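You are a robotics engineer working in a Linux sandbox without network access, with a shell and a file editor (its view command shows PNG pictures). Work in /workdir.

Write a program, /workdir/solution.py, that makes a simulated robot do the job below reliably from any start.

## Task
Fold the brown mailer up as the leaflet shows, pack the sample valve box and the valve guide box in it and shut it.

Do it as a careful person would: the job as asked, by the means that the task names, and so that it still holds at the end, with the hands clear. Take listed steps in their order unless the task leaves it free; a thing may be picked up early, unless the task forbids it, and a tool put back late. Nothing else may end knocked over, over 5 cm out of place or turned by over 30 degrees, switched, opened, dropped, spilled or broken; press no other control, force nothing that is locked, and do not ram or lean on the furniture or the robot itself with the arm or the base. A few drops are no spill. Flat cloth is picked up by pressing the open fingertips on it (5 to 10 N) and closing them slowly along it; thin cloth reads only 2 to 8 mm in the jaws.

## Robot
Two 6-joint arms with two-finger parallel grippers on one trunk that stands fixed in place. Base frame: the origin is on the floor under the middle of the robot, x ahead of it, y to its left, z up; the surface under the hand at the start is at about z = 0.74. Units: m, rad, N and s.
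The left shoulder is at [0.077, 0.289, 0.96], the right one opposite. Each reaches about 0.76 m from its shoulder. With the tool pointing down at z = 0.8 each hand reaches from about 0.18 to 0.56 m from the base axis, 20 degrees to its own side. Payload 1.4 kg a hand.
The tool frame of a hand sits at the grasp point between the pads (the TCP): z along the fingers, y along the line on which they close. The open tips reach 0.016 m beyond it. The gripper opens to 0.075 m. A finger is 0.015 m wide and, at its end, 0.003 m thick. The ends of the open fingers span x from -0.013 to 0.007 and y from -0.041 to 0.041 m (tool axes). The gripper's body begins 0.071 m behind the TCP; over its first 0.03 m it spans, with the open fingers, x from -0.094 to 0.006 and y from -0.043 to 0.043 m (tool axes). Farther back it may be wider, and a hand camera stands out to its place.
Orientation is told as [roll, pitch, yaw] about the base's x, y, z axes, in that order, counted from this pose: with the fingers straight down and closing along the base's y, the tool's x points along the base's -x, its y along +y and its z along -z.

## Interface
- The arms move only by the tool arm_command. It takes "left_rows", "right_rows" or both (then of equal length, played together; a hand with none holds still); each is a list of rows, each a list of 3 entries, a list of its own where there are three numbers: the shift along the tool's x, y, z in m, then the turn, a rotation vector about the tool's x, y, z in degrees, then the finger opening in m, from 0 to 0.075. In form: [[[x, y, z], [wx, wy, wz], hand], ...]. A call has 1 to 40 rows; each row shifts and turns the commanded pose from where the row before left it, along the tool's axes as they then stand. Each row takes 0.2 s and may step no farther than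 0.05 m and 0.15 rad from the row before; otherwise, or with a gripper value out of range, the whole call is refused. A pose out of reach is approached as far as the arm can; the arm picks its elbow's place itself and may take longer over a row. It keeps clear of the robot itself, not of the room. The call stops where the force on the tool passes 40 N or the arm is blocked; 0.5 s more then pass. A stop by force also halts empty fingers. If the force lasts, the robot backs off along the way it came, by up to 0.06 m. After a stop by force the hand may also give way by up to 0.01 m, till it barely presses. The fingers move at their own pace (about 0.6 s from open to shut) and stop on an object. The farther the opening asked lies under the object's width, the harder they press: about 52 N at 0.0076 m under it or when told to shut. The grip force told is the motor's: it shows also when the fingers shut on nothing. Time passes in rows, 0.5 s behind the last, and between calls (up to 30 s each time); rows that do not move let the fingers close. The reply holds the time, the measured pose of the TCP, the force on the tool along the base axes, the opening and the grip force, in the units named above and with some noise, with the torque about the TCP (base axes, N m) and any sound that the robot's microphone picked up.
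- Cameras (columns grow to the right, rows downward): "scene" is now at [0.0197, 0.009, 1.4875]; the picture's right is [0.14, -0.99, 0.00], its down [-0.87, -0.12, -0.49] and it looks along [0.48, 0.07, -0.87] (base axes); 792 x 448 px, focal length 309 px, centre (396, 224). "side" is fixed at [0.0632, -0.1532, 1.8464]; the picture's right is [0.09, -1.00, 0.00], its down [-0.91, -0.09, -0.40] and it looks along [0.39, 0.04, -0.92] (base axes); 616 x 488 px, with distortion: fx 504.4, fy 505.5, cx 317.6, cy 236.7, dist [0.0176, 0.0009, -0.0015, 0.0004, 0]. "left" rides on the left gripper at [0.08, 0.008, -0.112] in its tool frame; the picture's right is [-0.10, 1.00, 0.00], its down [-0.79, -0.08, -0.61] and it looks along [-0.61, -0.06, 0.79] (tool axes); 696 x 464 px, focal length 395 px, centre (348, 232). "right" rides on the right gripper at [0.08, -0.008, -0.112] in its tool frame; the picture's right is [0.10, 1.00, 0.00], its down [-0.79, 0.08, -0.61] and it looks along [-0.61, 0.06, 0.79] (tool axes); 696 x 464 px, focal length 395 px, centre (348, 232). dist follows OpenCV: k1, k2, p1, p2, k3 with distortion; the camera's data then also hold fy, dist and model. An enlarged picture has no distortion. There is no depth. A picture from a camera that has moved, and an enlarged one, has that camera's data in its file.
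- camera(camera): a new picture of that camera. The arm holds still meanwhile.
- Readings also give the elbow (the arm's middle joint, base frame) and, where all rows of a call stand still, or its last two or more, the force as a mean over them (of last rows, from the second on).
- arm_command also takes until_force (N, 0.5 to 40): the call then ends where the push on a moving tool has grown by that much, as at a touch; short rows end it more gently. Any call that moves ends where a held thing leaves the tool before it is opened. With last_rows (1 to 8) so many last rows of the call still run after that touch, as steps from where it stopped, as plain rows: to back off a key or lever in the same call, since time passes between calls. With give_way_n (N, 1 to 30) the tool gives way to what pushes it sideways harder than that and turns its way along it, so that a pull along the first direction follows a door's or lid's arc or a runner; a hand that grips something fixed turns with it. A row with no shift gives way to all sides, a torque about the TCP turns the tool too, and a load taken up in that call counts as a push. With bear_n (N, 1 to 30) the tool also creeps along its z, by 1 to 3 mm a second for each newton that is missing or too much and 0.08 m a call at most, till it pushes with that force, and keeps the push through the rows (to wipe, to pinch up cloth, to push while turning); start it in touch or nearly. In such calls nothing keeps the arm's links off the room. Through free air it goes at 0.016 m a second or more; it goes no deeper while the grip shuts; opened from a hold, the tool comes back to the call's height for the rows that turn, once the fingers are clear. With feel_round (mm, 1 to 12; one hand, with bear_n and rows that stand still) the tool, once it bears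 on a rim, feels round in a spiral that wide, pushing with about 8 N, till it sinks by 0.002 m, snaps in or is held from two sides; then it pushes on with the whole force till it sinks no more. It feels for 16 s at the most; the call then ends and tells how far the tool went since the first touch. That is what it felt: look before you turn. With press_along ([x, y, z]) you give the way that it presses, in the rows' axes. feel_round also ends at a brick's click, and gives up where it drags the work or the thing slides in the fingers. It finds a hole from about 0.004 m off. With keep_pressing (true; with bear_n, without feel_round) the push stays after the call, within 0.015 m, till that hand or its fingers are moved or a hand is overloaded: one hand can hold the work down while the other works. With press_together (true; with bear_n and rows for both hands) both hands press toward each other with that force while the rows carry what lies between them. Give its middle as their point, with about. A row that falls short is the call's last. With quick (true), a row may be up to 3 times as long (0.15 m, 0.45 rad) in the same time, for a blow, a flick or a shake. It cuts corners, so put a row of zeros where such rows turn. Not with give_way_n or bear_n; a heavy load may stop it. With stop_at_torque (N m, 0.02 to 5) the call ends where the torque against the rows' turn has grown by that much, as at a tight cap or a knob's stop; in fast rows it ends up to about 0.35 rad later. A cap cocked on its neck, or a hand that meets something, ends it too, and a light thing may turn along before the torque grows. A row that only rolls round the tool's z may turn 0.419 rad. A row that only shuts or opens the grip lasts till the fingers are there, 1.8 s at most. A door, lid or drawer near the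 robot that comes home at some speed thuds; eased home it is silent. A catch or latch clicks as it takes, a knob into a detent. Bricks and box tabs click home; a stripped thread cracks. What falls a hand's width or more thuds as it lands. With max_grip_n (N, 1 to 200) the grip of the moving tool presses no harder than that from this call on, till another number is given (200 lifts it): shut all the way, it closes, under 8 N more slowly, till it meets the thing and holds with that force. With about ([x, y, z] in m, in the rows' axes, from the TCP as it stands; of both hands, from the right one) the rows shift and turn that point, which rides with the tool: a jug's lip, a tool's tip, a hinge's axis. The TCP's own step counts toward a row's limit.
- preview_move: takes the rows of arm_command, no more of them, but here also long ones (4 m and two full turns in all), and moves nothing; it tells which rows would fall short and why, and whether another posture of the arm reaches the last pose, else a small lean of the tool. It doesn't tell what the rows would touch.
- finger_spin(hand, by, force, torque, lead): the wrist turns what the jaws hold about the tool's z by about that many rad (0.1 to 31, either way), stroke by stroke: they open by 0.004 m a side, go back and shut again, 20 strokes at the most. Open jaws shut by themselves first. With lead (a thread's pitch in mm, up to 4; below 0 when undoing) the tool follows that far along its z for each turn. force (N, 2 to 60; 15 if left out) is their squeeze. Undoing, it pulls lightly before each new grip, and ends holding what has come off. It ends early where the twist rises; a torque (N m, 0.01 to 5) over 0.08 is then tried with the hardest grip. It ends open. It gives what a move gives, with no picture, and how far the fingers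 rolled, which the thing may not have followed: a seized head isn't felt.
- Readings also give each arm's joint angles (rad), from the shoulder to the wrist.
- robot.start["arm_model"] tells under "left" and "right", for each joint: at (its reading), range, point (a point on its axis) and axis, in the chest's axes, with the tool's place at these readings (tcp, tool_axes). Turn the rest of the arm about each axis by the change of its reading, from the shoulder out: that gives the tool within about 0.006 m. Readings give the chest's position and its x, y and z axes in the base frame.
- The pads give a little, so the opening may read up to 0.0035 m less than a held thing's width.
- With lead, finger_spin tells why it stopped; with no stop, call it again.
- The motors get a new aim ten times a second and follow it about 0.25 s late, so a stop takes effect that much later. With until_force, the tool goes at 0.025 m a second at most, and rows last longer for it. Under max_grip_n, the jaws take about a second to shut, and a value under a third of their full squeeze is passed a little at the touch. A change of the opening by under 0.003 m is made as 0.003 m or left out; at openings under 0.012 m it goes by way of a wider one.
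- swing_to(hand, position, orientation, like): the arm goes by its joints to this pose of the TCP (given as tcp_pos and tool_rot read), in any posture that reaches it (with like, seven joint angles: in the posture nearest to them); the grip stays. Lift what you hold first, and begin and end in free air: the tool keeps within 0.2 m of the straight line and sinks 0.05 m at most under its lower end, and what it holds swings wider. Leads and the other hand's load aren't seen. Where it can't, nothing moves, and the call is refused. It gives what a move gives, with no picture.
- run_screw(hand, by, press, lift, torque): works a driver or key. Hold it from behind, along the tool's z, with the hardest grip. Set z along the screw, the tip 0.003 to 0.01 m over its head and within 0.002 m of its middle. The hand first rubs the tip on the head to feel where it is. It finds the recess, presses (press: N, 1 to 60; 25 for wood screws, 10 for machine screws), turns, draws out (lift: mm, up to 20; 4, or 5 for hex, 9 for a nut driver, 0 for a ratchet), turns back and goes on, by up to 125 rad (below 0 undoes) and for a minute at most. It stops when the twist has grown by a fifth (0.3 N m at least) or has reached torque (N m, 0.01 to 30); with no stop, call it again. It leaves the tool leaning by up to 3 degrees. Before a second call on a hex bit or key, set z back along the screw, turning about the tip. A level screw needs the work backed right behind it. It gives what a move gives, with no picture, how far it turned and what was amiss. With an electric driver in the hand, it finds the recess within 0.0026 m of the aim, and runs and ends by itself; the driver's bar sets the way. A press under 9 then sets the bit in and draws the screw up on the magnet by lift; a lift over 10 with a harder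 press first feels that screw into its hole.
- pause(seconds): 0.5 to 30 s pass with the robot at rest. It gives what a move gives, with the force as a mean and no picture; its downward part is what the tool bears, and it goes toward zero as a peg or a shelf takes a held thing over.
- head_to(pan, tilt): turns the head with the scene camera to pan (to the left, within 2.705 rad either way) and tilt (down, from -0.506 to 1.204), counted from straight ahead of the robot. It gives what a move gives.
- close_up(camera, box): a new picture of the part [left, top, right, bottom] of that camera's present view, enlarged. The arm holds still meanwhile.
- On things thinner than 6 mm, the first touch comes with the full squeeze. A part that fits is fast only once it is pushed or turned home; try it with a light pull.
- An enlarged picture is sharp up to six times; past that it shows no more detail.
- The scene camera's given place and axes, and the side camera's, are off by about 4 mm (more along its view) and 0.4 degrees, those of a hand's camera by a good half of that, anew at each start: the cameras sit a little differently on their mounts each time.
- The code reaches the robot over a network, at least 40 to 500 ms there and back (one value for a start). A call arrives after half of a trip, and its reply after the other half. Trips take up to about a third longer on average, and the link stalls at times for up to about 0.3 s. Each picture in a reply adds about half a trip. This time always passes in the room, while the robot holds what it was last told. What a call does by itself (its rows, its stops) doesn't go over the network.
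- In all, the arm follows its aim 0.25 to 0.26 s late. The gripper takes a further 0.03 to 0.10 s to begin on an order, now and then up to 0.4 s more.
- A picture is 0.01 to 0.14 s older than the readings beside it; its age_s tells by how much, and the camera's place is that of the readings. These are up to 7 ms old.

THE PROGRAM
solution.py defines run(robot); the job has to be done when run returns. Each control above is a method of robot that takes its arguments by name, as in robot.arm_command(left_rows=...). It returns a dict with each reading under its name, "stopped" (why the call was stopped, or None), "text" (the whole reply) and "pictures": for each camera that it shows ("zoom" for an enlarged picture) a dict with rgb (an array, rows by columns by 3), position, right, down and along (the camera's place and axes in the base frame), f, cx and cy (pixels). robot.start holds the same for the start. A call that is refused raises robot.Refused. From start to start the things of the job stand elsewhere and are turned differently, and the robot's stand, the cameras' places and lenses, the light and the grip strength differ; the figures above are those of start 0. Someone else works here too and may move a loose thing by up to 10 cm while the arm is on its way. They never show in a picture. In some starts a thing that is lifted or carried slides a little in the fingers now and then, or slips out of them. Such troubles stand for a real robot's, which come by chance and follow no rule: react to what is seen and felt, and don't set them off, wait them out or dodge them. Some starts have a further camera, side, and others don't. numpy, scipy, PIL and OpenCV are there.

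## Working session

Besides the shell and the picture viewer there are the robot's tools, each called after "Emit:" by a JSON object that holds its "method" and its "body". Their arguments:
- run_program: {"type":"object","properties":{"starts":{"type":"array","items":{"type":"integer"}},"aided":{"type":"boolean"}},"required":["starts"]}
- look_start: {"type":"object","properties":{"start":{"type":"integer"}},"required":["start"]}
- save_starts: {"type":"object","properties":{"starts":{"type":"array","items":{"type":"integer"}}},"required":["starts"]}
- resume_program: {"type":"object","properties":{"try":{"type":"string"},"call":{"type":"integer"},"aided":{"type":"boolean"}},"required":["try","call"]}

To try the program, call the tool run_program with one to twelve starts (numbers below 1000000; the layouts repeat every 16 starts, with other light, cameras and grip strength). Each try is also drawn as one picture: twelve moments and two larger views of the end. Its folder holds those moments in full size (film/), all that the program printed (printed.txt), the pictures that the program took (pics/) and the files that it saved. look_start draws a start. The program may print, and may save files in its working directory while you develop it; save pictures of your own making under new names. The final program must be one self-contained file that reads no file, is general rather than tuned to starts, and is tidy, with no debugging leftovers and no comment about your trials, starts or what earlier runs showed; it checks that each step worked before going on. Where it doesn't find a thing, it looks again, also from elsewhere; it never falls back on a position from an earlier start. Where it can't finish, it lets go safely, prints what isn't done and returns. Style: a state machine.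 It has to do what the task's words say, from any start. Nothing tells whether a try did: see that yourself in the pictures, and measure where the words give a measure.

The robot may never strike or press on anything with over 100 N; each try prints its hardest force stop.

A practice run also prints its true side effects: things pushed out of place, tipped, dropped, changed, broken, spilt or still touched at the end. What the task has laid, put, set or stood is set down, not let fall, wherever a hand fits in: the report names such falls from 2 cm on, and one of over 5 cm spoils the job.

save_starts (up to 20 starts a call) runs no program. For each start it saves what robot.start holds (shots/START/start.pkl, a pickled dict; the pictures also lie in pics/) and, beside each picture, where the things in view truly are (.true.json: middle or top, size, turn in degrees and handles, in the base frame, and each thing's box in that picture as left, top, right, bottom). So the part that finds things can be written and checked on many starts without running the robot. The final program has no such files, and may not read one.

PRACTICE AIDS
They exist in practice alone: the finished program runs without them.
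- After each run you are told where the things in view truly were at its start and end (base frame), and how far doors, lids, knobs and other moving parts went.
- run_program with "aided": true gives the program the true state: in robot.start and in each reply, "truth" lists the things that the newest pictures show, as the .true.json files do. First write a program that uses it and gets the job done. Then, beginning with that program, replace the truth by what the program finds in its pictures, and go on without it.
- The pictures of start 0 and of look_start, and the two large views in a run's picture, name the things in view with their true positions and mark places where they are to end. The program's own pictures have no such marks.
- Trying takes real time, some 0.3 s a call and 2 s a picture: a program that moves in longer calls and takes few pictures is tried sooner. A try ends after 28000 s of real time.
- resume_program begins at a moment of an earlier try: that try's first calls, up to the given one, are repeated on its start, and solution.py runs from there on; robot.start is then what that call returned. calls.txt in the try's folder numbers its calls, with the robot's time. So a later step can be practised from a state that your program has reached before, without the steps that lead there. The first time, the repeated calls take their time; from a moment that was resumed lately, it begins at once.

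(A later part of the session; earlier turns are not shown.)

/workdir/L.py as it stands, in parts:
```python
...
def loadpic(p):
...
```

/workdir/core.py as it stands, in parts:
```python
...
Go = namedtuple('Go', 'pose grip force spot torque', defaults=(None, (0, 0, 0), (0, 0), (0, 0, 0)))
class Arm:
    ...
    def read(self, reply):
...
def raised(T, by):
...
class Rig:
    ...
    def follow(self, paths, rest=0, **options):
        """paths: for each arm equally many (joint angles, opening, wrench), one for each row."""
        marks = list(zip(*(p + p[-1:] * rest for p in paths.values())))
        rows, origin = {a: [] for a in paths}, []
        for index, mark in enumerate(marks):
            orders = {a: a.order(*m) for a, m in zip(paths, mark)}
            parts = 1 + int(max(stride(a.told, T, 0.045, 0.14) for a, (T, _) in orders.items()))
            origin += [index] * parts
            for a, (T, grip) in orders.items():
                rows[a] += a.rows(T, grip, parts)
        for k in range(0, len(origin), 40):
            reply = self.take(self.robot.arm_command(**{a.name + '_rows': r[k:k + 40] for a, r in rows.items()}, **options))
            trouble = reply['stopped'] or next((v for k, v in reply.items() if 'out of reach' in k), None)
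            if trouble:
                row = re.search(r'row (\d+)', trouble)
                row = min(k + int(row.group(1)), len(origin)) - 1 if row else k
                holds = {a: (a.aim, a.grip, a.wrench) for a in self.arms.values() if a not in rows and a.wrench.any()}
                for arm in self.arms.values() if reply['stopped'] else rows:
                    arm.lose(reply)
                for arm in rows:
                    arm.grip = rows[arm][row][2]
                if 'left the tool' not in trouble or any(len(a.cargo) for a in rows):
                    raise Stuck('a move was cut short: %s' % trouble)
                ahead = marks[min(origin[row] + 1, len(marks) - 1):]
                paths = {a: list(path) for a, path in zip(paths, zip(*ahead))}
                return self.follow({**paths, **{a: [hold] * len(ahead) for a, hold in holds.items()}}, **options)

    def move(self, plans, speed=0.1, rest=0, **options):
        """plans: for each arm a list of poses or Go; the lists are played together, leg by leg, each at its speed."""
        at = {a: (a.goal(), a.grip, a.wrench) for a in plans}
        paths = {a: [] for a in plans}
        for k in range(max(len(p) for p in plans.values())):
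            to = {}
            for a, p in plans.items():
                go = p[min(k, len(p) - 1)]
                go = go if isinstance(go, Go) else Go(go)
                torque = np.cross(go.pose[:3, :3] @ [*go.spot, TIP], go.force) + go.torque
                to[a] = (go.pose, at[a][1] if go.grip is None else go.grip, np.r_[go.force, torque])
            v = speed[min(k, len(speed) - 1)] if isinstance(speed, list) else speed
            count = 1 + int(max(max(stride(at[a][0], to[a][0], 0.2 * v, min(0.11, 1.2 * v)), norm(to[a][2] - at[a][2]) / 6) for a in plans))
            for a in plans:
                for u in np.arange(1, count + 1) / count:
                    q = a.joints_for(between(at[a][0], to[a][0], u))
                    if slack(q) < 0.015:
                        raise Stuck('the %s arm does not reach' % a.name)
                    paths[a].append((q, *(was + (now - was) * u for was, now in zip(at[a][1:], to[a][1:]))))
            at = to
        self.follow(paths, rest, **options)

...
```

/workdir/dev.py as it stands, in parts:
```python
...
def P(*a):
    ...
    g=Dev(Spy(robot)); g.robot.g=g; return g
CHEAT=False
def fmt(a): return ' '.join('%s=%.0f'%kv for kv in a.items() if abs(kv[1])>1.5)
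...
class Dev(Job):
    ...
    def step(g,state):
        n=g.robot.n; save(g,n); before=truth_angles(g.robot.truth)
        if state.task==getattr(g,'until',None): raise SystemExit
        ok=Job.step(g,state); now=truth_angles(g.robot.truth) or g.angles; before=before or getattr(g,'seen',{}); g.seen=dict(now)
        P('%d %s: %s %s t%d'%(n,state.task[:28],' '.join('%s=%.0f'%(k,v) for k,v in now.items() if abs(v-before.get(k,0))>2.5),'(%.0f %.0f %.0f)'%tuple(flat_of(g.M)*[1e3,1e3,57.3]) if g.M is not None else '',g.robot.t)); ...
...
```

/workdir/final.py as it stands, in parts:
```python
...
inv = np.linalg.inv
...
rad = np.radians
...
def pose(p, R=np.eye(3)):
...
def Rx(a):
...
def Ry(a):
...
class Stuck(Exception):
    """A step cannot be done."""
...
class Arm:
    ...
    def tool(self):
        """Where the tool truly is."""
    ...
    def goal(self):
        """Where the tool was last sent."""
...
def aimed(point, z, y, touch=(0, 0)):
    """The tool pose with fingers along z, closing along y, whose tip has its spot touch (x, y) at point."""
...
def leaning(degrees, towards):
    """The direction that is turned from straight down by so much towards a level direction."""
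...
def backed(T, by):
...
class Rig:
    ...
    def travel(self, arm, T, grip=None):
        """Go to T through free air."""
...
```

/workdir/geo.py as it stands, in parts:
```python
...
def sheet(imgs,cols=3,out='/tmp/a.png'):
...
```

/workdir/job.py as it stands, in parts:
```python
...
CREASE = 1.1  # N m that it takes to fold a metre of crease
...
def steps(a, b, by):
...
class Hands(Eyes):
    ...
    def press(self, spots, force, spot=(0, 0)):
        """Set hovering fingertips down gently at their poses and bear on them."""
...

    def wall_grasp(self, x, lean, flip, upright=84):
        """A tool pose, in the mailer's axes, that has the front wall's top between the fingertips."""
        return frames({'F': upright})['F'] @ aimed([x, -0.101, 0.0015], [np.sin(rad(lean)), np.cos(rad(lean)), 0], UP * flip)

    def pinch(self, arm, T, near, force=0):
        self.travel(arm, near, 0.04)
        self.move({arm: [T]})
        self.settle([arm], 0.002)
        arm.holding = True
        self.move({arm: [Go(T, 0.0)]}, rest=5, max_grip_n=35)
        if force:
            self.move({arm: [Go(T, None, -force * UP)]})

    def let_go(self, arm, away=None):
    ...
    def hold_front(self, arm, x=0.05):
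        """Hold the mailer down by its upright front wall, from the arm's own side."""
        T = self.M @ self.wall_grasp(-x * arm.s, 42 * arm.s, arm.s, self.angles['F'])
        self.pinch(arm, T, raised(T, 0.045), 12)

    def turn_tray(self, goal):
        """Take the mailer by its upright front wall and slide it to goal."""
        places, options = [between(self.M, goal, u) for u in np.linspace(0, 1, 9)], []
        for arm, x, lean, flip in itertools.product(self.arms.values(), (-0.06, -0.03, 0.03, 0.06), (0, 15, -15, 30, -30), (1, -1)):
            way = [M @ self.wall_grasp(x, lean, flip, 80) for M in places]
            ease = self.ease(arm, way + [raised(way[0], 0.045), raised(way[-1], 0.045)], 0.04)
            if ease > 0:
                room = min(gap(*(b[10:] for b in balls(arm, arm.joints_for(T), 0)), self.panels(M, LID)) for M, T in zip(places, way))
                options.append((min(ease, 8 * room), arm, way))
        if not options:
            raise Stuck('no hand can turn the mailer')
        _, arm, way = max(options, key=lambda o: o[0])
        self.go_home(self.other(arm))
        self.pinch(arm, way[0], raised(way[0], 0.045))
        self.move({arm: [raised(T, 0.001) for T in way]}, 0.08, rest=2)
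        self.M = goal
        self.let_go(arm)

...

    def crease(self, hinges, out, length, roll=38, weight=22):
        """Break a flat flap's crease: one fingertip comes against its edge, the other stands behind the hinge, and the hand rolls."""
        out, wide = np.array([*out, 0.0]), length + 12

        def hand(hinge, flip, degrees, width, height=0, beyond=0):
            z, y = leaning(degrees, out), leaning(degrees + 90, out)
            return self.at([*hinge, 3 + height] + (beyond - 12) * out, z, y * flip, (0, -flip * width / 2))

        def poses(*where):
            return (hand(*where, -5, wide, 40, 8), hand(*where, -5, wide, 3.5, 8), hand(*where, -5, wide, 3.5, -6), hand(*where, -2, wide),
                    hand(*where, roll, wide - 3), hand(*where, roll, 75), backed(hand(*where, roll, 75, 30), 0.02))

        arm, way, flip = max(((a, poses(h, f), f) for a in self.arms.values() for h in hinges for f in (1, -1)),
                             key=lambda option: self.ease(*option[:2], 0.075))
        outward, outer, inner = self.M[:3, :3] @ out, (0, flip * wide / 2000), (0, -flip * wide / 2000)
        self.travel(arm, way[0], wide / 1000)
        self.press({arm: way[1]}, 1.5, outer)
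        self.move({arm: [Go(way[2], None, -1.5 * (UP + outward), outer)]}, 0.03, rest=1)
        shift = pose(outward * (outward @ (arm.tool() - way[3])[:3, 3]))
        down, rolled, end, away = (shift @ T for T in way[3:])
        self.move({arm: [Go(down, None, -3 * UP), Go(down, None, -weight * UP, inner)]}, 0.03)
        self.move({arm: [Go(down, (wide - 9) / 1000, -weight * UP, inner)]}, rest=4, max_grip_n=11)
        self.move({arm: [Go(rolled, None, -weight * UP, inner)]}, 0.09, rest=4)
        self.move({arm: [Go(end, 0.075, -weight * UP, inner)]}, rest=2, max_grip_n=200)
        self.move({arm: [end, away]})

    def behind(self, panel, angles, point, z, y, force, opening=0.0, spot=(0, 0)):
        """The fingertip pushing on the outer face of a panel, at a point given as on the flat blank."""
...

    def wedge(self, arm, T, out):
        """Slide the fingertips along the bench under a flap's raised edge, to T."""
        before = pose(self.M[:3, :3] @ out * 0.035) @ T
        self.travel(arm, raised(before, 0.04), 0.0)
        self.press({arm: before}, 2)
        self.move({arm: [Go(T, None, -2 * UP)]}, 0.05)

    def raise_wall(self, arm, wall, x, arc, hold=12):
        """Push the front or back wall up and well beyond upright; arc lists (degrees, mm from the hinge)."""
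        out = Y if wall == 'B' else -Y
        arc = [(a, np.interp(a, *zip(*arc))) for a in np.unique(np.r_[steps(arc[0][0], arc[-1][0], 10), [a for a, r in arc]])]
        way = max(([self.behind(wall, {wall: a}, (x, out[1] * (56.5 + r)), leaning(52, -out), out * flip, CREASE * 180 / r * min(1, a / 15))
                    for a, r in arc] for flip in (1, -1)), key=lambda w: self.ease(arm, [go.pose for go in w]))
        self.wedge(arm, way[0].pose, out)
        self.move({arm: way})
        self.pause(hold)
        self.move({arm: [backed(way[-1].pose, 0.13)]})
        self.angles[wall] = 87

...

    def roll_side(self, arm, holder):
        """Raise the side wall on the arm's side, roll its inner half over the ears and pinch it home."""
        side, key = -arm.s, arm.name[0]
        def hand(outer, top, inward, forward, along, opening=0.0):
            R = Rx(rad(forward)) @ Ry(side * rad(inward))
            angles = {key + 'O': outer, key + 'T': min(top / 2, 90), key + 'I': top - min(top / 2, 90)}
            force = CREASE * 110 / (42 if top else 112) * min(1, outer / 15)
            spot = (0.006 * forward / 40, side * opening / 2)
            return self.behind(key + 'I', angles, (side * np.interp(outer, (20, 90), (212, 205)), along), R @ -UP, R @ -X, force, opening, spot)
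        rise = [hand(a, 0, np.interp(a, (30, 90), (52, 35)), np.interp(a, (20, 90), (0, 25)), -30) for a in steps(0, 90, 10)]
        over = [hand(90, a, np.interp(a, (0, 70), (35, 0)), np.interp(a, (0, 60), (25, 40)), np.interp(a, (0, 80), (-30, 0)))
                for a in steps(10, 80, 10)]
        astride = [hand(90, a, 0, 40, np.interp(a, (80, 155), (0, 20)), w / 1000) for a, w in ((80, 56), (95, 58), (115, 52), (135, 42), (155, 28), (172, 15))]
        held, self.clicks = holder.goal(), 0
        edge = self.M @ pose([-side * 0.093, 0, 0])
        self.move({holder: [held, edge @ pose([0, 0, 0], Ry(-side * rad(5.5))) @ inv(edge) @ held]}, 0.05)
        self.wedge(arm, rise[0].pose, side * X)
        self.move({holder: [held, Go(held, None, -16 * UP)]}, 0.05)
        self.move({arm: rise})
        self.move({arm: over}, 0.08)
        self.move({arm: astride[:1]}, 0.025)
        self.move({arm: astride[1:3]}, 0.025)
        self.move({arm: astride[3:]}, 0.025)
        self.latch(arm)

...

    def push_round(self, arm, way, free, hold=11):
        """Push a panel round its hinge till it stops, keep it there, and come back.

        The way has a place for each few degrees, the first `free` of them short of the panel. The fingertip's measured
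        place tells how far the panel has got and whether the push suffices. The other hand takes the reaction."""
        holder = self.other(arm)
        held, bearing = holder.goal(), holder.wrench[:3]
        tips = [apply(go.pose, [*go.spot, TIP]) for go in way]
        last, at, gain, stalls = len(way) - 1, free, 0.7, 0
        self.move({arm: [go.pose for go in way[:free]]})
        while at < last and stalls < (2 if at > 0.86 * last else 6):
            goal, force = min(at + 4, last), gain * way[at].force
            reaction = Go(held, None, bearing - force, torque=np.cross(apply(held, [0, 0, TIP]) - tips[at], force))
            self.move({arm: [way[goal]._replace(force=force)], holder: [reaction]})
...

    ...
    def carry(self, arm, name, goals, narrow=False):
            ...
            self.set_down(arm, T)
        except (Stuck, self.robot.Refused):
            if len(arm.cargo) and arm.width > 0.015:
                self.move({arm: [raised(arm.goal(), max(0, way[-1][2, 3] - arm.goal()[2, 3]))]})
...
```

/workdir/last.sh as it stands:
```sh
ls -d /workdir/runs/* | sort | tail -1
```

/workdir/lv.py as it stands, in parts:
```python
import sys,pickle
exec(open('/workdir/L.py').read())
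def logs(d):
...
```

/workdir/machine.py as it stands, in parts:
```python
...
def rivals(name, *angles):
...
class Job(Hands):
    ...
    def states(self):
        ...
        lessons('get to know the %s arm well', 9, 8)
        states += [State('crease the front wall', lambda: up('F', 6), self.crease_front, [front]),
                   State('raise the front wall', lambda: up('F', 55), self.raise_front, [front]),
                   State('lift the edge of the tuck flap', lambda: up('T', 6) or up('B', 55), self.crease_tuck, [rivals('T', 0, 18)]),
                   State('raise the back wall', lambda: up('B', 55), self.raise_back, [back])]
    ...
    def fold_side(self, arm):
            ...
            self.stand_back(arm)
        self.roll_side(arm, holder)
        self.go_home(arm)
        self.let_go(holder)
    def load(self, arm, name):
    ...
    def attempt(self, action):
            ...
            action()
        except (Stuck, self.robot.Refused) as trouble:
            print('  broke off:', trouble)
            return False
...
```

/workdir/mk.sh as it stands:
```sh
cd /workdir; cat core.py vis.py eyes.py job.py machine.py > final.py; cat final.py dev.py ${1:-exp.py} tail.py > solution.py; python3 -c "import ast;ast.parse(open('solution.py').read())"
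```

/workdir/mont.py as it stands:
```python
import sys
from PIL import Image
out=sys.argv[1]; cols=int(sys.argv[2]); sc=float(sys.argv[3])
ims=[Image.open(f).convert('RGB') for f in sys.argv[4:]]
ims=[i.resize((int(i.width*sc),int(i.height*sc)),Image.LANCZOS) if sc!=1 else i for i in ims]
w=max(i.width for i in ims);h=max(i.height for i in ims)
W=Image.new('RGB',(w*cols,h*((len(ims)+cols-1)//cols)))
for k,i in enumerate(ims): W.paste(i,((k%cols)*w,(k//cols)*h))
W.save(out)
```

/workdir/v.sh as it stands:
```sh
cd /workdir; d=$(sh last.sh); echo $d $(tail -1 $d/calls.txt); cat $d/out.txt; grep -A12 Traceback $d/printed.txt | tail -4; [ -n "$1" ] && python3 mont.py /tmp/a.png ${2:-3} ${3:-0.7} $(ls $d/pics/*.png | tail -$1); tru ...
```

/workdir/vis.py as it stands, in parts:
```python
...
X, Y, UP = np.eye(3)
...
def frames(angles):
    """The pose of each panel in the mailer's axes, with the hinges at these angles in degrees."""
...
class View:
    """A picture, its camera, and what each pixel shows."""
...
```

```bash
cd /workdir; python3 - <<'E'
s=open('job.py').read()
s=s.replace("def crease(self, hinges, out, length, roll=38, weight=22):","def crease(self, hinges, out, length, roll=38, weight=24, squeeze=14):")
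s=s.replace("hand(*where, -2, wide),","hand(*where, -5, wide),")
s=s.replace("self.move({arm: [Go(down, (wide - 9) / 1000, -weight * UP, inner)]}, rest=4, max_grip_n=11)","self.move({arm: [Go(down, (wide - 13) / 1000, -weight * UP, inner)]}, rest=3, max_grip_n=squeeze)")
s=s.replace('''        T = self.M @ self.wall_grasp(-x * arm.s, 42 * arm.s, arm.s, self.angles['F'])
        self.pinch(arm, T, raised(T, 0.045), 12)
''','''        T, upright = (self.M @ self.wall_grasp(-x * arm.s, 42 * arm.s, arm.s, angle) for angle in (self.angles['F'], 89))
        self.pinch(arm, T, raised(T, 0.045))
        self.move({arm: [Go(upright, None, -4 * UP), Go(upright, None, -12 * UP)]}, 0.05)
        self.angles['F'] = 88
''')
s=s.replace('''    def pinch(self, arm, T, near, force=0):''','''    def pinch(self, arm, T, near):''')
s=s.replace('''        if force:
            self.move({arm: [Go(T, None, -force * UP)]})
''','')
s=s.replace("def wall_grasp(self, x, lean, flip, upright=84):","def wall_grasp(self, x, lean, flip, upright):")
s=s.replace("way = [M @ self.wall_grasp(x, lean, flip, 80) for M in places]","way = [M @ self.wall_grasp(x, lean, flip, 85) for M in places]")
s=s.replace('''        except (Stuck, self.robot.Refused):
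            if len(arm.cargo) and arm.width > 0.015:''','''        except (Stuck, self.robot.Refused) as trouble:
            if len(arm.cargo) and 'left the tool' not in str(trouble):''')
open('job.py','w').write(s)
s=open('core.py').read()
a=s.index("                ahead = marks[min("); b=s.index("    def move(self")
s=s[:a]+'''                ahead = marks[min(origin[row] + 1, len(marks) - 1):]
                paths = {**dict(zip(paths, zip(*ahead))), **{a: [hold] * len(ahead) for a, hold in holds.items()}}
                return self.follow({a: [(*path[0][:2], path[0][2] * u) for u in (0.25, 0.5, 0.75)] + list(path)
                                    for a, path in paths.items()}, **options)

'''+s[b:]
open('core.py','w').write(s)
s=open('machine.py').read()
s=s.replace("lambda: up('F', 6), self.crease_front, [front])","lambda: up('F', 10), self.crease_front, [front], 5)")
s=s.replace("lambda: up('T', 6) or up('B', 55), self.crease_tuck, [rivals('T', 0, 18)])","lambda: up('T', 10) or up('B', 55), self.crease_tuck, [rivals('T', 0, 18)], 5)")
open('machine.py','w').write(s)
E
cat > exp.py <<'E'
CHEAT=True
def print(*a): P(*a) if a[0][0].isupper() else 0
def run(robot):
    g=load(robot,'055_start0',189); g.until='raise the front wall'; g.run()
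E
sh mk.sh; echo 'CHEAT=True
def print(*a): P(*a) if a[0][0].isupper() else 0
def run(robot): fresh(robot).run()' > exp_full.py; sh mk.sh exp_full.py; python3 fake.py 0 | tail -2; sh mk.sh
```

```text
The mailer is folded, packed and shut.
```

Emit:
{"method": "resume_program", "body": {"try": "runs/055_start0", "call": 189, "aided": true}}

```text
start 0: the program ran to its end; ended at 398 s after 16 calls; force stops 0; side effects: none; picture: runs/056_start0/film.png
truly, at the start (base frame, m): brown mailer middle [0.468, -0.064, 0.741], turned -82.0 degrees; sample valve box middle [0.404, 0.295, 0.757], turned 165.0 degrees; brown mailer inside top [0.472, -0.064, 0.743], turned -82.0 degrees; valve guide box middle [0.571, -0.332, 0.75], turned -49.0 degrees; brown mailer left front ear middle [0.366, 0.037, 0.741], turned to -0.0 degrees (shut 90.0, open 0.0); brown mailer left inner wall middle [0.44, 0.128, 0.741], turned to 0.0 degrees (shut 90.0, open 0.0); brown mailer left wall top middle [0.445, 0.094, 0.741], turned to 0.0 degrees (shut 90.0, open 0.0); brown mailer left outer wall middle [0.45, 0.06, 0.741], turned to -0.0 degrees (shut 90.0, open 0.0); brown mailer front wall middle [0.382, -0.077, 0.741], turned to 0.0 degrees (shut 90.0, open 0.0); brown mailer right front ear middle [0.399, -0.19, 0.741], turned to -0.0 degrees (shut 90.0, open 0.0); brown mailer left back ear middle [0.537, 0.062, 0.741], turned to 0.0 degrees (shut 90.0, open 0.0); brown mailer right outer wall middle [0.487, -0.188, 0.741], turned to -0.0 degrees (shut 90.0, open 0.0); brown mailer right wall top middle [0.492, -0.222, 0.741], turned to 0.0 degrees (shut 90.0, open 0.0); brown mailer right inner wall middle [0.497, -0.256, 0.741], turned to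 0.0 degrees (shut 90.0, open 0.0); brown mailer back wall middle [0.556, -0.051, 0.741], turned to -0.0 degrees (shut 90.0, open 0.0); brown mailer right back ear middle [0.571, -0.165, 0.741], turned to 0.0 degrees (shut 90.0, open 0.0)
truly, at the end (base frame, m): brown mailer middle [0.35, 0.028, 0.741], turned -3.0 degrees; sample valve box middle [0.532, 0.441, 0.757], turned -68.0 degrees; brown mailer inside top [0.35, 0.032, 0.743], turned -3.0 degrees; valve guide box middle [0.387, -0.472, 0.75], turned -113.0 degrees; brown mailer tuck flap middle [0.362, 0.285, 0.741], turned to 0.0 degrees (shut 90.0, open 0.0); brown mailer left lid wing middle [0.253, 0.207, 0.742], turned to 0.0 degrees (shut 90.0, open 0.0); brown mailer lid middle [0.358, 0.202, 0.742], turned to -0.0 degrees (shut 90.0, open 0.0); brown mailer right lid wing middle [0.463, 0.198, 0.742], turned to 0.1 degrees (shut 90.0, open 0.0)
truly, parts that move: brown mailer left front ear turns from 90 (shut) to 0 (open) degrees: -0 at the start, -0 to -0 on the way, 0 at the end; brown mailer left inner wall turns from 90 (shut) to 0 (open) degrees: 0 at the start, 0 to 0 on the way, 0 at the end; brown mailer left wall top turns from 90 (shut) to 0 (open) degrees: 0 at the start, 0 to 0 on the way, 0 at the end; brown mailer left outer wall turns from 90 (shut) to 0 (open) degrees: -0 at the start, -0 to -0 on the way, 0 at the end; brown mailer front wall turns from 90 (shut) to 0 (open) degrees: 0 at the start, 0 to 14.9 on the way, 14.9 at the end; brown mailer right front ear turns from 90 (shut) to 0 (open) degrees: -0 at the start, -0 to -0 on the way, 0 at the end; brown mailer left back ear turns from 90 (shut) to 0 (open) degrees: 0 at the start, 0 to 0 on the way, 0 at the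 end; brown mailer right outer wall turns from 90 (shut) to 0 (open) degrees: -0 at the start, -0 to 0.2 on the way, 0.2 at the end
```

```bash
cd /workdir; sh v.sh; python3 lv.py - 189 240 F | grep crease
```

```text
/workdir/runs/056_start0 205 398.1 s close_up
   vis (-1 -0 0.0) 
189 crease the front wall: F=15 (347 29 -3) t397
until
196 crease L(34,-79,3) e-1,-3,0 F3,-4,2 w75.0/0 F=-0 M 0,3,0 
197 crease L(32,-83,-3) e-3,-4,-3 F-2,7,24 w74.5/0 F=0 M 0,3,0 
198 crease L(32,-84,-3) e-3,-5,-3 F0,1,25 w72.2/12 F=0 M 0,3,0 
199 crease L(27,-67,17) e-7,2,-8 F1,-3,22 w63.3/0 F=15 M 0,4,0 
200 crease L(28,-71,22) e-6,0,-5 F1,-2,21 w73.6/0 F=15 M 0,4,0 
201 crease L(31,-58,69) e-4,1,-2 F-1,0,0 w75.0/0 F=15 M 0,4,0 
```

```bash
cd /workdir; cat > rs.sh <<'E'
# sh rs.sh RUN CALL [until] [cheat]
cd /workdir; cat > exp.py <<F
CHEAT=${4:-True}
def print(*a): P(*a) if a[0][0].isupper() else 0
def run(robot):
    g=load(robot,'$1',$2); g.until='$3'; g.run()
F
sh mk.sh
E
sh rs.sh 055_start0 343; sed -i "s/if state.task==getattr(g,'until',None): raise SystemExit/if getattr(g,'until','') and g.until in state.task or g.tries[state.task]>MAXTRY: raise SystemExit/; s/^CHEAT=False/CHEAT=False; MAXTRY=99/" dev.py; echo "MAXTRY=1" >> exp.py; sh mk.sh
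```

```text
(no output)
```

Emit:
{"method": "resume_program", "body": {"try": "runs/055_start0", "call": 343, "aided": true}}

```text
start 0: the program ran to its end; ended at 966 s after 69 calls; force stops 1, the hardest at 40 N; side effects: none; picture: runs/057_start0/film.png
truly, at the start (base frame, m): brown mailer middle [0.468, -0.064, 0.741], turned -82.0 degrees; sample valve box middle [0.404, 0.295, 0.757], turned 165.0 degrees; brown mailer inside top [0.472, -0.064, 0.743], turned -82.0 degrees; valve guide box middle [0.571, -0.332, 0.75], turned -49.0 degrees; brown mailer left front ear middle [0.366, 0.037, 0.741], turned to -0.0 degrees (shut 90.0, open 0.0); brown mailer left inner wall middle [0.44, 0.128, 0.741], turned to 0.0 degrees (shut 90.0, open 0.0); brown mailer left wall top middle [0.445, 0.094, 0.741], turned to 0.0 degrees (shut 90.0, open 0.0); brown mailer left outer wall middle [0.45, 0.06, 0.741], turned to -0.0 degrees (shut 90.0, open 0.0); brown mailer front wall middle [0.382, -0.077, 0.741], turned to 0.0 degrees (shut 90.0, open 0.0); brown mailer right front ear middle [0.399, -0.19, 0.741], turned to -0.0 degrees (shut 90.0, open 0.0); brown mailer left back ear middle [0.537, 0.062, 0.741], turned to 0.0 degrees (shut 90.0, open 0.0); brown mailer right outer wall middle [0.487, -0.188, 0.741], turned to -0.0 degrees (shut 90.0, open 0.0); brown mailer right wall top middle [0.492, -0.222, 0.741], turned to 0.0 degrees (shut 90.0, open 0.0); brown mailer right inner wall middle [0.497, -0.256, 0.741], turned to 0.0 degrees (shut 90.0, open 0.0); brown mailer back wall middle [0.556, -0.051, 0.741], turned to -0.0 degrees (shut 90.0, open 0.0); brown mailer right back ear middle [0.571, -0.165, 0.741],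 turned to 0.0 degrees (shut 90.0, open 0.0)
truly, at the end (base frame, m): brown mailer middle [0.395, -0.001, 0.741], turned -90.0 degrees; sample valve box middle [0.532, 0.441, 0.757], turned -68.0 degrees; brown mailer inside top [0.399, -0.001, 0.743], turned -90.0 degrees; valve guide box middle [0.387, -0.472, 0.75], turned -113.0 degrees; brown mailer left inner wall middle [0.396, 0.193, 0.742], turned to 0.1 degrees (shut 90.0, open 0.0); brown mailer left wall top middle [0.396, 0.159, 0.742], turned to 0.2 degrees (shut 90.0, open 0.0); brown mailer right lid wing middle [0.451, -0.107, 0.86], turned to 1.3 degrees (shut 90.0, open 0.0)
truly, parts that move: brown mailer left front ear turns from 90 (shut) to 0 (open) degrees: -0 at the start, -20.9 to 144.9 on the way, 79 at the end; brown mailer left inner wall turns from 90 (shut) to 0 (open) degrees: 0 at the start, 0 to 0.1 on the way, 0.1 at the end; brown mailer left wall top turns from 90 (shut) to 0 (open) degrees: 0 at the start, 0 to 0.2 on the way, 0.2 at the end; brown mailer left outer wall turns from 90 (shut) to 0 (open) degrees: -0 at the start, -0.2 to 4.7 on the way, 0.4 at the end; brown mailer front wall turns from 90 (shut) to 0 (open) degrees: 0 at the start, 0 to 143.9 on the way, 89.5 at the end; brown mailer right front ear turns from 90 (shut) to 0 (open) degrees: -0 at the start, -20.9 to 150.9 on the way, 89.5 at the end; brown mailer left back ear turns from 90 (shut) to 0 (open) degrees: 0 at the start, -15 to 150 on the way, 82.5 at the end; brown mailer right outer wall turns from 90 (shut) to 0 (open) degrees: -0 at the start, -0 to 90.4 on the way, 89.6 at the end
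```

```bash
cd /workdir; sh v.sh; python3 lv.py - 343 376 rO,rT,rI,B,F | grep -v press
```

```text
/workdir/runs/057_start0 412 965.4 s close_up
  ~ 362 roll_side stopped in row 8 (right hand) the held thing left the tool; the commanded pose is now the 
  ~ 370 latch<roll_side heard click, click
   vis (0 -1 -0.5) lFE=5 T=9
343 roll the right side wall hom: F=88 rO=90 rT=90 rI=89 B=88 (392 5 -90) t893
   vis (0 -2 -1.4) lFE=7 T=6
381 roll the left side wall home: lFE=79 lBE=82 (392 0 -90) t965
until
345 pinch<h L(-30,-68,45) e0,-1,1 F0,-1,0 w40.0/0 rO=1 rT=-0 rI=0 B=70 F=76 M 0,0,0 
346 pinch<h L(-30,-68,45) e0,-1,0 F-1,0,1 w2.8/32 rO=1 rT=-0 rI=0 B=70 F=76 M 0,-1,0 
347 hold_fr L(-31,-61,43) e-1,-4,-3 F1,-1,11 w2.8/31 rO=1 rT=-0 rI=0 B=70 F=89 M 1,-1,0 
349 stand_b L(-31,-61,43) e-1,-4,-3 F2,-2,12 w2.8/32 R(117,54,120) e2,2,0 F1,2,-1 w0.0/40 rO=1 rT=-0 rI=0 B=92 F=91 M 1,-1,0 ^2
350 stand_b L(-31,-61,43) e-1,-4,-3 F1,-1,12 w2.8/30 R(165,76,119) e0,0,1 F0,0,-1 w0.0/40 rO=1 rT=-0 rI=0 B=85 F=89 M 1,-1,0 
351 roll_si L(-36,-56,51) e-1,1,0 F1,1,-1 w2.8/31 R(165,76,119) e0,0,1 F-1,0,2 w0.0/40 rO=1 rT=-0 rI=0 B=84 F=89 M -2,1,0 ^5
356 wedge<r L(-36,-56,51) e-2,1,0 F1,0,0 w2.8/32 R(222,-25,1) e10,4,0 F2,1,-1 w0.0/40 rO=1 rT=-0 rI=0 B=84 F=89 M -2,1,0 ^5
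357 roll_si L(-36,-62,42) e-5,-4,-3 F-2,0,17 w2.8/31 R(220,-27,1) e8,3,0 F6,1,2 w0.0/40 rO=3 rT=1 rI=1 B=84 F=89 M -4,1,1 
358 roll_si L(-36,-62,42) e-5,-4,-3 F-2,-1,17 w2.8/31 R(97,-27,116) e0,-1,1 F0,2,0 w0.0/40 rO=82 rT=7 rI=6 B=84 F=90 M -4,1,1 
359 roll_si L(-36,-62,42) e-5,-4,-3 F-1,-1,17 w2.8/32 R(53,0,81) e4,-4,-4 F1,-1,3 w0.0/40 rO=90 rT=62 rI=13 B=84 F=90 M -4,1,1 
360 roll_si L(-36,-62,42) e-5,-4,-3 F-2,-1,18 w2.8/31 R(76,0,81) e0,-4,-4 F-2,1,0 w56.3/0 rO=85 rT=74 rI=10 B=84 F=90 M -4,1,1 
361 roll_si L(-36,-61,42) e-5,-4,-3 F-2,-1,19 w2.8/32 R(78,4,52) e4,-9,-6 F-2,-2,4 w53.2/0 rO=83 rT=66 rI=58 B=84 F=90 M -4,1,1 
362 roll_si L(-31,-55,48) e-1,2,2 F1,0,1 w2.8/32 R(87,18,29) e2,-6,1 F-1,-1,1 w15.4/1 rO=89 rT=69 rI=103 B=84 F=89 M -1,3,1 ^1
363 roll_si L(-35,-63,41) e-4,-6,-5 F2,2,15 w2.8/32 R(89,21,26) e4,-4,-2 F-2,-1,3 w15.4/1 rO=90 rT=72 rI=102 B=84 F=89 M -2,1,1 
364 latch<r L(-35,-64,41) e-4,-6,-5 F1,2,15 w2.8/31 R(87,25,26) e-1,-3,-2 F-1,0,1 w15.4/0 rO=89 rT=73 rI=100 B=84 F=89 M -2,1,1 
365 latch<r L(-35,-64,41) e-4,-6,-5 F1,3,16 w2.8/31 R(86,23,13) e-2,-5,-3 F-1,2,14 w15.7/1 rO=89 rT=72 rI=101 B=84 F=89 M -2,1,1 
366 latch<r L(-35,-63,41) e-4,-6,-5 F1,2,15 w2.8/31 R(90,21,11) e2,-7,-5 F-2,0,18 w14.3/13 rO=90 rT=71 rI=103 B=84 F=89 M -2,1,1 
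367 latch<r L(-34,-63,41) e-4,-6,-5 F1,2,15 w2.8/32 R(93,19,9) e5,-9,-7 F-6,-1,19 w10.6/11 rO=90 rT=69 rI=109 B=84 F=88 M -2,1,1 
368 latch<r L(-34,-63,41) e-4,-6,-5 F0,2,15 w2.8/32 R(93,19,9) e5,-9,-7 F-6,-1,19 w10.4/9 rO=90 rT=69 rI=109 B=84 F=88 M -2,1,1 
369 latch<r L(-34,-63,41) e-4,-6,-5 F2,1,16 w2.8/32 R(89,17,8) e1,-10,-8 F-1,0,21 w8.4/51 rO=90 rT=75 rI=106 B=84 F=88 M -2,1,0 
370 latch<r L(-35,-63,41) e-4,-6,-5 F2,2,14 w2.8/32 R(89,16,7) e1,-11,-7 F-1,0,21 w12.9/0 rO=90 rT=91 rI=89 B=88 F=88 M -2,1,0 
371 latch<r L(-35,-63,41) e-4,-6,-5 F2,2,16 w2.8/31 R(90,26,19) e2,-2,-2 F-1,0,-1 w29.7/0 rO=90 rT=90 rI=89 B=88 F=88 M -2,1,0 
372 latch<r L(-35,-63,41) e-4,-6,-5 F1,2,16 w2.8/32 R(90,28,97) e2,0,1 F-1,0,-1 w29.7/0 rO=90 rT=90 rI=89 B=88 F=88 M -2,1,0 
375 let_go L(-32,-59,45) e-2,-2,0 F0,0,1 w29.7/0 rO=90 rT=90 rI=89 B=88 F=88 M -2,1,0 
376 let_go L(-68,-64,77) e-4,-6,-6 F1,1,-2 w29.7/0 rO=90 rT=90 rI=89 B=88 F=88 M -2,1,0 
```

```bash
cd /workdir; python3 lv.py - 381 400 lO,lT,lI,B,F; ls -la --time-style=full-iso runs/057_start0 | awk '{print $7,$9}'; ls -la --time-style=full-iso runs/055_start8/st_* | awk '{print $7,$9}' | sort | sed -n '1p;$p'
```

```text
383 pinch<h R(31,-59,45) e1,-2,-1 F0,0,0 w39.8/0 lO=1 lT=0 lI=0 B=88 F=88 M 0,0,0 
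384 pinch<h R(30,-57,45) e0,1,-1 F0,-2,0 w39.8/0 lO=1 lT=0 lI=0 B=88 F=88 M 0,0,0 
385 pinch<h R(29,-57,45) e-1,1,-1 F1,-2,0 w2.8/31 lO=1 lT=0 lI=0 B=88 F=89 M 1,0,0 
386 hold_fr R(31,-61,42) e0,-3,-4 F-2,-2,11 w2.8/31 lO=1 lT=0 lI=0 B=88 F=89 M 1,0,0 
387 roll_si R(35,-58,51) e1,0,-1 F-2,1,-1 w2.8/31 lO=1 lT=0 lI=0 B=88 F=89 M 4,0,0 ^5
389 press<w L(-247,-32,9) e0,-2,0 F0,0,0 w0.0/39 R(36,-58,51) e1,0,-1 F-1,1,0 w2.8/31 lO=1 lT=0 lI=0 B=88 F=89 M 4,0,0 ^5
390 press<w L(-247,-29,8) e0,1,-1 F-1,1,0 w0.0/40 R(36,-58,51) e1,0,-1 F0,2,-1 w2.8/31 lO=1 lT=0 lI=0 B=88 F=89 M 4,-1,0 ^5
391 press<w L(-247,-30,1) e0,0,-1 F0,0,1 w0.0/40 R(36,-58,51) e1,0,-1 F-1,1,-2 w2.8/30 lO=1 lT=0 lI=0 B=88 F=89 M 4,-1,0 ^5
392 wedge<r L(-223,-25,1) e-11,5,0 F-5,1,3 w0.0/40 R(36,-58,51) e1,0,-1 F-1,1,-1 w2.8/31 lO=1 lT=0 lI=0 B=88 F=89 M 4,-1,0 ^5
393 roll_si L(-222,-25,1) e-10,5,-1 F-5,2,3 w0.0/40 R(34,-62,41) e4,-4,-5 F0,-1,18 w2.8/31 lO=1 lT=0 lI=0 B=88 F=89 M 5,0,0 
394 roll_si L(-93,-27,118) e3,-1,3 F0,2,-2 w0.0/40 R(34,-62,41) e4,-4,-5 F1,-1,18 w2.8/31 lO=1 lT=0 lI=0 B=88 F=89 M 5,0,0 
395 roll_si L(-53,-6,73) e-4,-10,-11 F-2,-1,0 w0.0/40 R(34,-62,41) e4,-4,-5 F0,-1,17 w2.8/31 lO=1 lT=0 lI=0 B=88 F=89 M 5,0,0 
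396 roll_si L(-83,-8,73) e-7,-12,-11 F1,1,0 w55.7/0 R(34,-62,41) e4,-4,-5 F1,-2,19 w2.8/31 lO=1 lT=0 lI=0 B=88 F=89 M 5,0,0 
397 roll_si L(-93,-5,41) e-18,-18,-16 F0,-2,1 w51.5/0 R(34,-62,41) e4,-4,-5 F2,-1,18 w2.8/31 lO=1 lT=0 lI=0 B=88 F=89 M 5,0,0 
398 roll_si L(-106,14,19) e-20,-10,-9 F0,0,2 w15.1/0 R(34,-62,41) e4,-4,-5 F2,0,18 w2.8/31 lO=1 lT=0 lI=0 B=88 F=89 M 5,0,0 
399 latch<r L(-91,26,26) e-3,-2,-3 F0,1,1 w18.2/0 R(34,-62,41) e4,-4,-5 F1,-1,18 w2.8/31 lO=1 lT=0 lI=0 B=88 F=89 M 5,0,0 
400 latch<r L(-95,15,7) e-7,-12,-9 F-2,1,13 w18.2/0 R(34,-62,41) e4,-4,-5 F1,0,17 w2.8/31 lO=1 lT=0 lI=0 B=88 F=90 M 5,0,0 
 
02:11:00.728358991 .
01:52:37.628318673 ..
00:00:00.000000000 calls.txt
02:11:00.716358990 film
00:00:00.000000000 film.png
02:10:31.880357936 log.pkl
02:10:33.516357996 looks.pkl
02:10:33.521595503 out.txt
02:10:32.813276105 pics
01:52:37.899043465 printed.txt
01:52:37.634155351 solution.py
02:04:10.536327661 st_343.pkl
02:07:45.608745542 st_381.pkl
02:10:33.521595503 st_412.pkl
00:56:44.499946083 runs/055_start8/st_0.pkl
01:31:09.691669008 runs/055_start8/st_446.pkl
```

```bash
cd /workdir; python3 - <<'E'
s=open('job.py').read()
def cut(s,a,b,new=''):
    i=s.index(a); j=s.index(b,i) if b else len(s); return s[:i]+new+s[j:]
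s=cut(s,'    def wedge','    def raise_wall','''    def wedge(self, arm, T, out):
        """Slide the fingertips along the bench under a flap's raised edge, to T."""
        out = self.M[:3, :3] @ out
        self.travel(arm, raised(pose(out * 0.04) @ T, 0.04), 0.0)
        self.press({arm: pose(out * 0.04) @ T}, 1.5)
        for push in (2, 3.5, 5):
            self.move({arm: [Go(T, None, -1.5 * UP - push * out)]}, 0.03)
            if out @ (arm.tool() - T)[:3, 3] < 0.005:
                return
        self.move({arm: [pose(out * 0.04) @ T]}, 0.05)
        raise Stuck('the fingertips do not get under the flap')

''')
s=cut(s,'    def roll_side','    def push_round','''    def behind_side(self, arm, outer, rolled, inward, forward, along, opening=0):
        """A fingertip behind the inner wall on the arm's side: angles of the wall and of its roll, the hand's leans, and mm."""
        side, key = -arm.s, arm.name[0]
        R = Rx(rad(forward)) @ Ry(side * rad(inward))
        angles = {key + 'O': outer, key + 'T': rolled / 2, key + 'I': rolled / 2}
        force = CREASE * 110 / (42 if rolled else 112) * min(1, outer / 15)
        return self.behind(key + 'I', angles, (side * np.interp(outer, (20, 90), (208, 205)), along), R @ -UP, R @ -X, force,
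                           opening / 1000, (0.006 * forward / 40, side * opening / 2000))

    def raise_side(self, arm, holder):
        """Tip the tray to get under its flat side, raise that against the ears, and bend its inner half over them."""
        side, held = -arm.s, holder.goal()
        rise = [self.behind_side(arm, a, 0, np.interp(a, (30, 90), (52, 35)), np.interp(a, (20, 90), (0, 25)), -30) for a in steps(0, 90, 10)]
        over = [self.behind_side(arm, 90, a, np.interp(a, (0, 70), (35, 0)), np.interp(a, (0, 60), (25, 40)), np.interp(a, (0, 80), (-30, 0)))
                for a in steps(10, 80, 10)]
        edge = self.M @ pose([-side * 0.093, 0, 0])
        self.move({holder: [held, edge @ pose([0, 0, 0], Ry(-side * rad(5.5))) @ inv(edge) @ held]}, 0.05)
        try:
            self.wedge(arm, rise[0].pose, side * X)
        finally:
            self.move({holder: [held]}, 0.05)
        self.move({holder: [Go(held, None, -16 * UP)]})
        self.move({arm: rise})
        self.move({arm: over}, 0.08)
        self.move({arm: [self.behind_side(arm, 90, 80, 0, 40, 0, 56)]}, 0.025)

    def catch_side(self, arm):
        """Take a half rolled side wall between the fingers and bring it upright."""
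        wall, T = arm.name[0] + 'O', self.behind_side(arm, 90, 90, 0, 40, 0, 62).pose
        way = [self.M @ frames({wall: a})[wall] @ inv(self.M @ frames({wall: 90})[wall]) @ T for a in steps(min(self.angles[wall], 88), 96, 10)]
        self.travel(arm, backed(way[0], 0.06), 0.062)
        self.move({arm: way}, 0.05)

    def roll_side(self, arm):
        """Fold the inner wall down over the ears, between the fingers."""
        way = [self.behind_side(arm, 90, a, 0, 40, np.interp(a, (80, 155), (0, 20)), opening)
               for a, opening in ((95, 58), (115, 52), (135, 42), (155, 28), (172, 16))]
        self.move({arm: way[:2]}, 0.025)
        self.move({arm: way[2:]}, 0.025)

    def latch(self, arm):
        """Close the fingers on the doubled side wall, so that its tabs stand over their slots, and press it home with the palm."""
        side, key, clicks = -arm.s, arm.name[0], self.clicks
        T, outward = self.M @ aimed([side * 0.089, 0.024, 0.012], leaning(46, Y), -X, (0.006, 0)), self.M[:3, 0] * side
        self.move({arm: [Go(raised(T, 0.012), 0.017)]}, 0.03, rest=2)
        self.move({arm: [Go(T, None, -3 * UP)]}, 0.02, rest=1)
        for opening, push in ((0.013, 5), (0.009, 5), (0.009, 22), (0.0, 22), (0.013, 24),
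                              (0.013, 6), (0.008, 6), (0.008, 28), (0.0, 28), (0.013, 30)):
            self.move({arm: [Go(T, opening, 3 * outward - push * UP)]}, 0.03, rest=3)
            if self.clicks > clicks:
                break
        self.move({arm: [Go(T, 0.013, -12 * UP), Go(T, None, -22 * UP)]}, 0.02, rest=2)
        self.move({arm: [raised(T, 0.004), Go(raised(T, 0.004), 0.03)]}, rest=2)
        self.move({arm: [raised(T, 0.08)]})
        self.angles.update(zip((key + 'O', key + 'T', key + 'I'), (90, 90, 90) if self.clicks > clicks else (52, 36, 72)))

''')
open('job.py','w').write(s)
s=open('machine.py').read()
s=s.replace('''        self.roll_side(arm, holder)
''','''        if self.angles[arm.name[0] + 'T'] + self.angles[arm.name[0] + 'I'] < 70:
            self.raise_side(arm, holder)
        else:
            self.catch_side(arm)
        self.roll_side(arm)
        self.latch(arm)
''')
open('machine.py','w').write(s)
E
sh mk.sh exp_full.py; PRE="
def _l(g,arm,_o=Hands.latch):
    n=g.__dict__.setdefault('nl',[]); _o(g,arm); k=arm.name[0]
    if k in n: g.angles.update({k+'O':90,k+'T':90,k+'I':90})
    n.append(k)
Hands.latch=_l" python3 fake.py 0 2 catch_side | tail -16 | cut -c1-200
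cat > vt.py <<'E'
# vision test on looks.pkl: python3 vt.py 'glob' [show n...]
exec(open('/workdir/L.py').read())
def looks(pat):
    o=[]
    for d in sorted(glob.glob('/workdir/runs/'+pat)):
        if not os.path.exists(d+'/looks.pkl'): continue
        f=open(d+'/looks.pkl','rb')
        while True:
            try: e=pickle.load(f)
            except EOFError: break
            fs=[p for p in sorted(glob.glob(d+'/pics/*_zoom.png'))]; e['d']=d; o.append(e)
    return o
import os
def picture_of(e):
    k=e.get('pic')
    if k is None:
        lines=[l.split() for l in open(e['d']+'/calls.txt')]; zs=[int(l[0]) for l in lines if len(l)>3 and l[3]=='close_up']; fs=sorted(glob.glob(e['d']+'/pics/*_zoom.png'),key=lambda p:int(os.path.basename(p).split('_')[0]))
        k=fs[zs[-len(fs):].index(e['n'])]
    return loadpic(k)
E
python3 - <<'E'
exec(open('/workdir/vt.py').read())
E=looks('055_*'); ims=[]
for e in [E[i] for i in(3,5,6,7,8,9)]:
    c=picture_of(e); v=View(c,e['mounting']); print(e['d'][-6:],e['n'],fmt(e['angles']),c['f']); ims.append(cv2.resize(over(c,v,e['M'],e['angles']),None,fx=.9,fy=.9))
sheet(ims,2)
E
```

```text
92 bring the mailer within reac:  (380 0 -90) t0
101 fold in the right ears:  (380 0 -90) t0
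120 fold in the left ears:  (380 0 -90) t0
139 roll the right side wall hom:  (380 0 -90) t0
     catch_side r.tip/rI=1 r.finger/LEFT=16 r.j5/LEFT=14 r.tip/rT=2
175 roll the right side wall hom:  (380 0 -90) t0
203 roll the left side wall home:  (380 0 -90) t0
     catch_side l.tip/lI=1 r.finger/LEFT=11 r.body/LEFT=16 r.j5/LEFT=19 l.tip/lT=1
239 roll the left side wall home:  (380 0 -90) t0
267 pack the valve guide box:  (380 0 -90) t0
284 pack the sample valve box:  (380 0 -90) t0
301 fold the tuck flap:  (380 0 -90) t0
334 fold the left wing of the li:  (380 0 -90) t0
358 shut the lid:  (380 0 -90) t0
The mailer is folded, packed and shut.

start0 255 lFE=-8 F=86 rFE=-8 733.3
start0 288 lFE=-8 F=85 rFE=-8 B=84 T=22 703.5
start0 301 lFE=-8 F=78 rFE=-8 B=79 T=22 1108.8
start0 323 lFE=-8 F=77 rFE=90 B=72 rBE=88 T=22 1042.1
start0 343 lFE=86 F=76 rFE=90 lBE=89 B=70 rBE=88 T=22 983.0
start0 379 lFE=86 F=75 rFE=87 lBE=89 rO=51 rT=35 rI=72 B=82 rBE=88 T=22 1145.4
```

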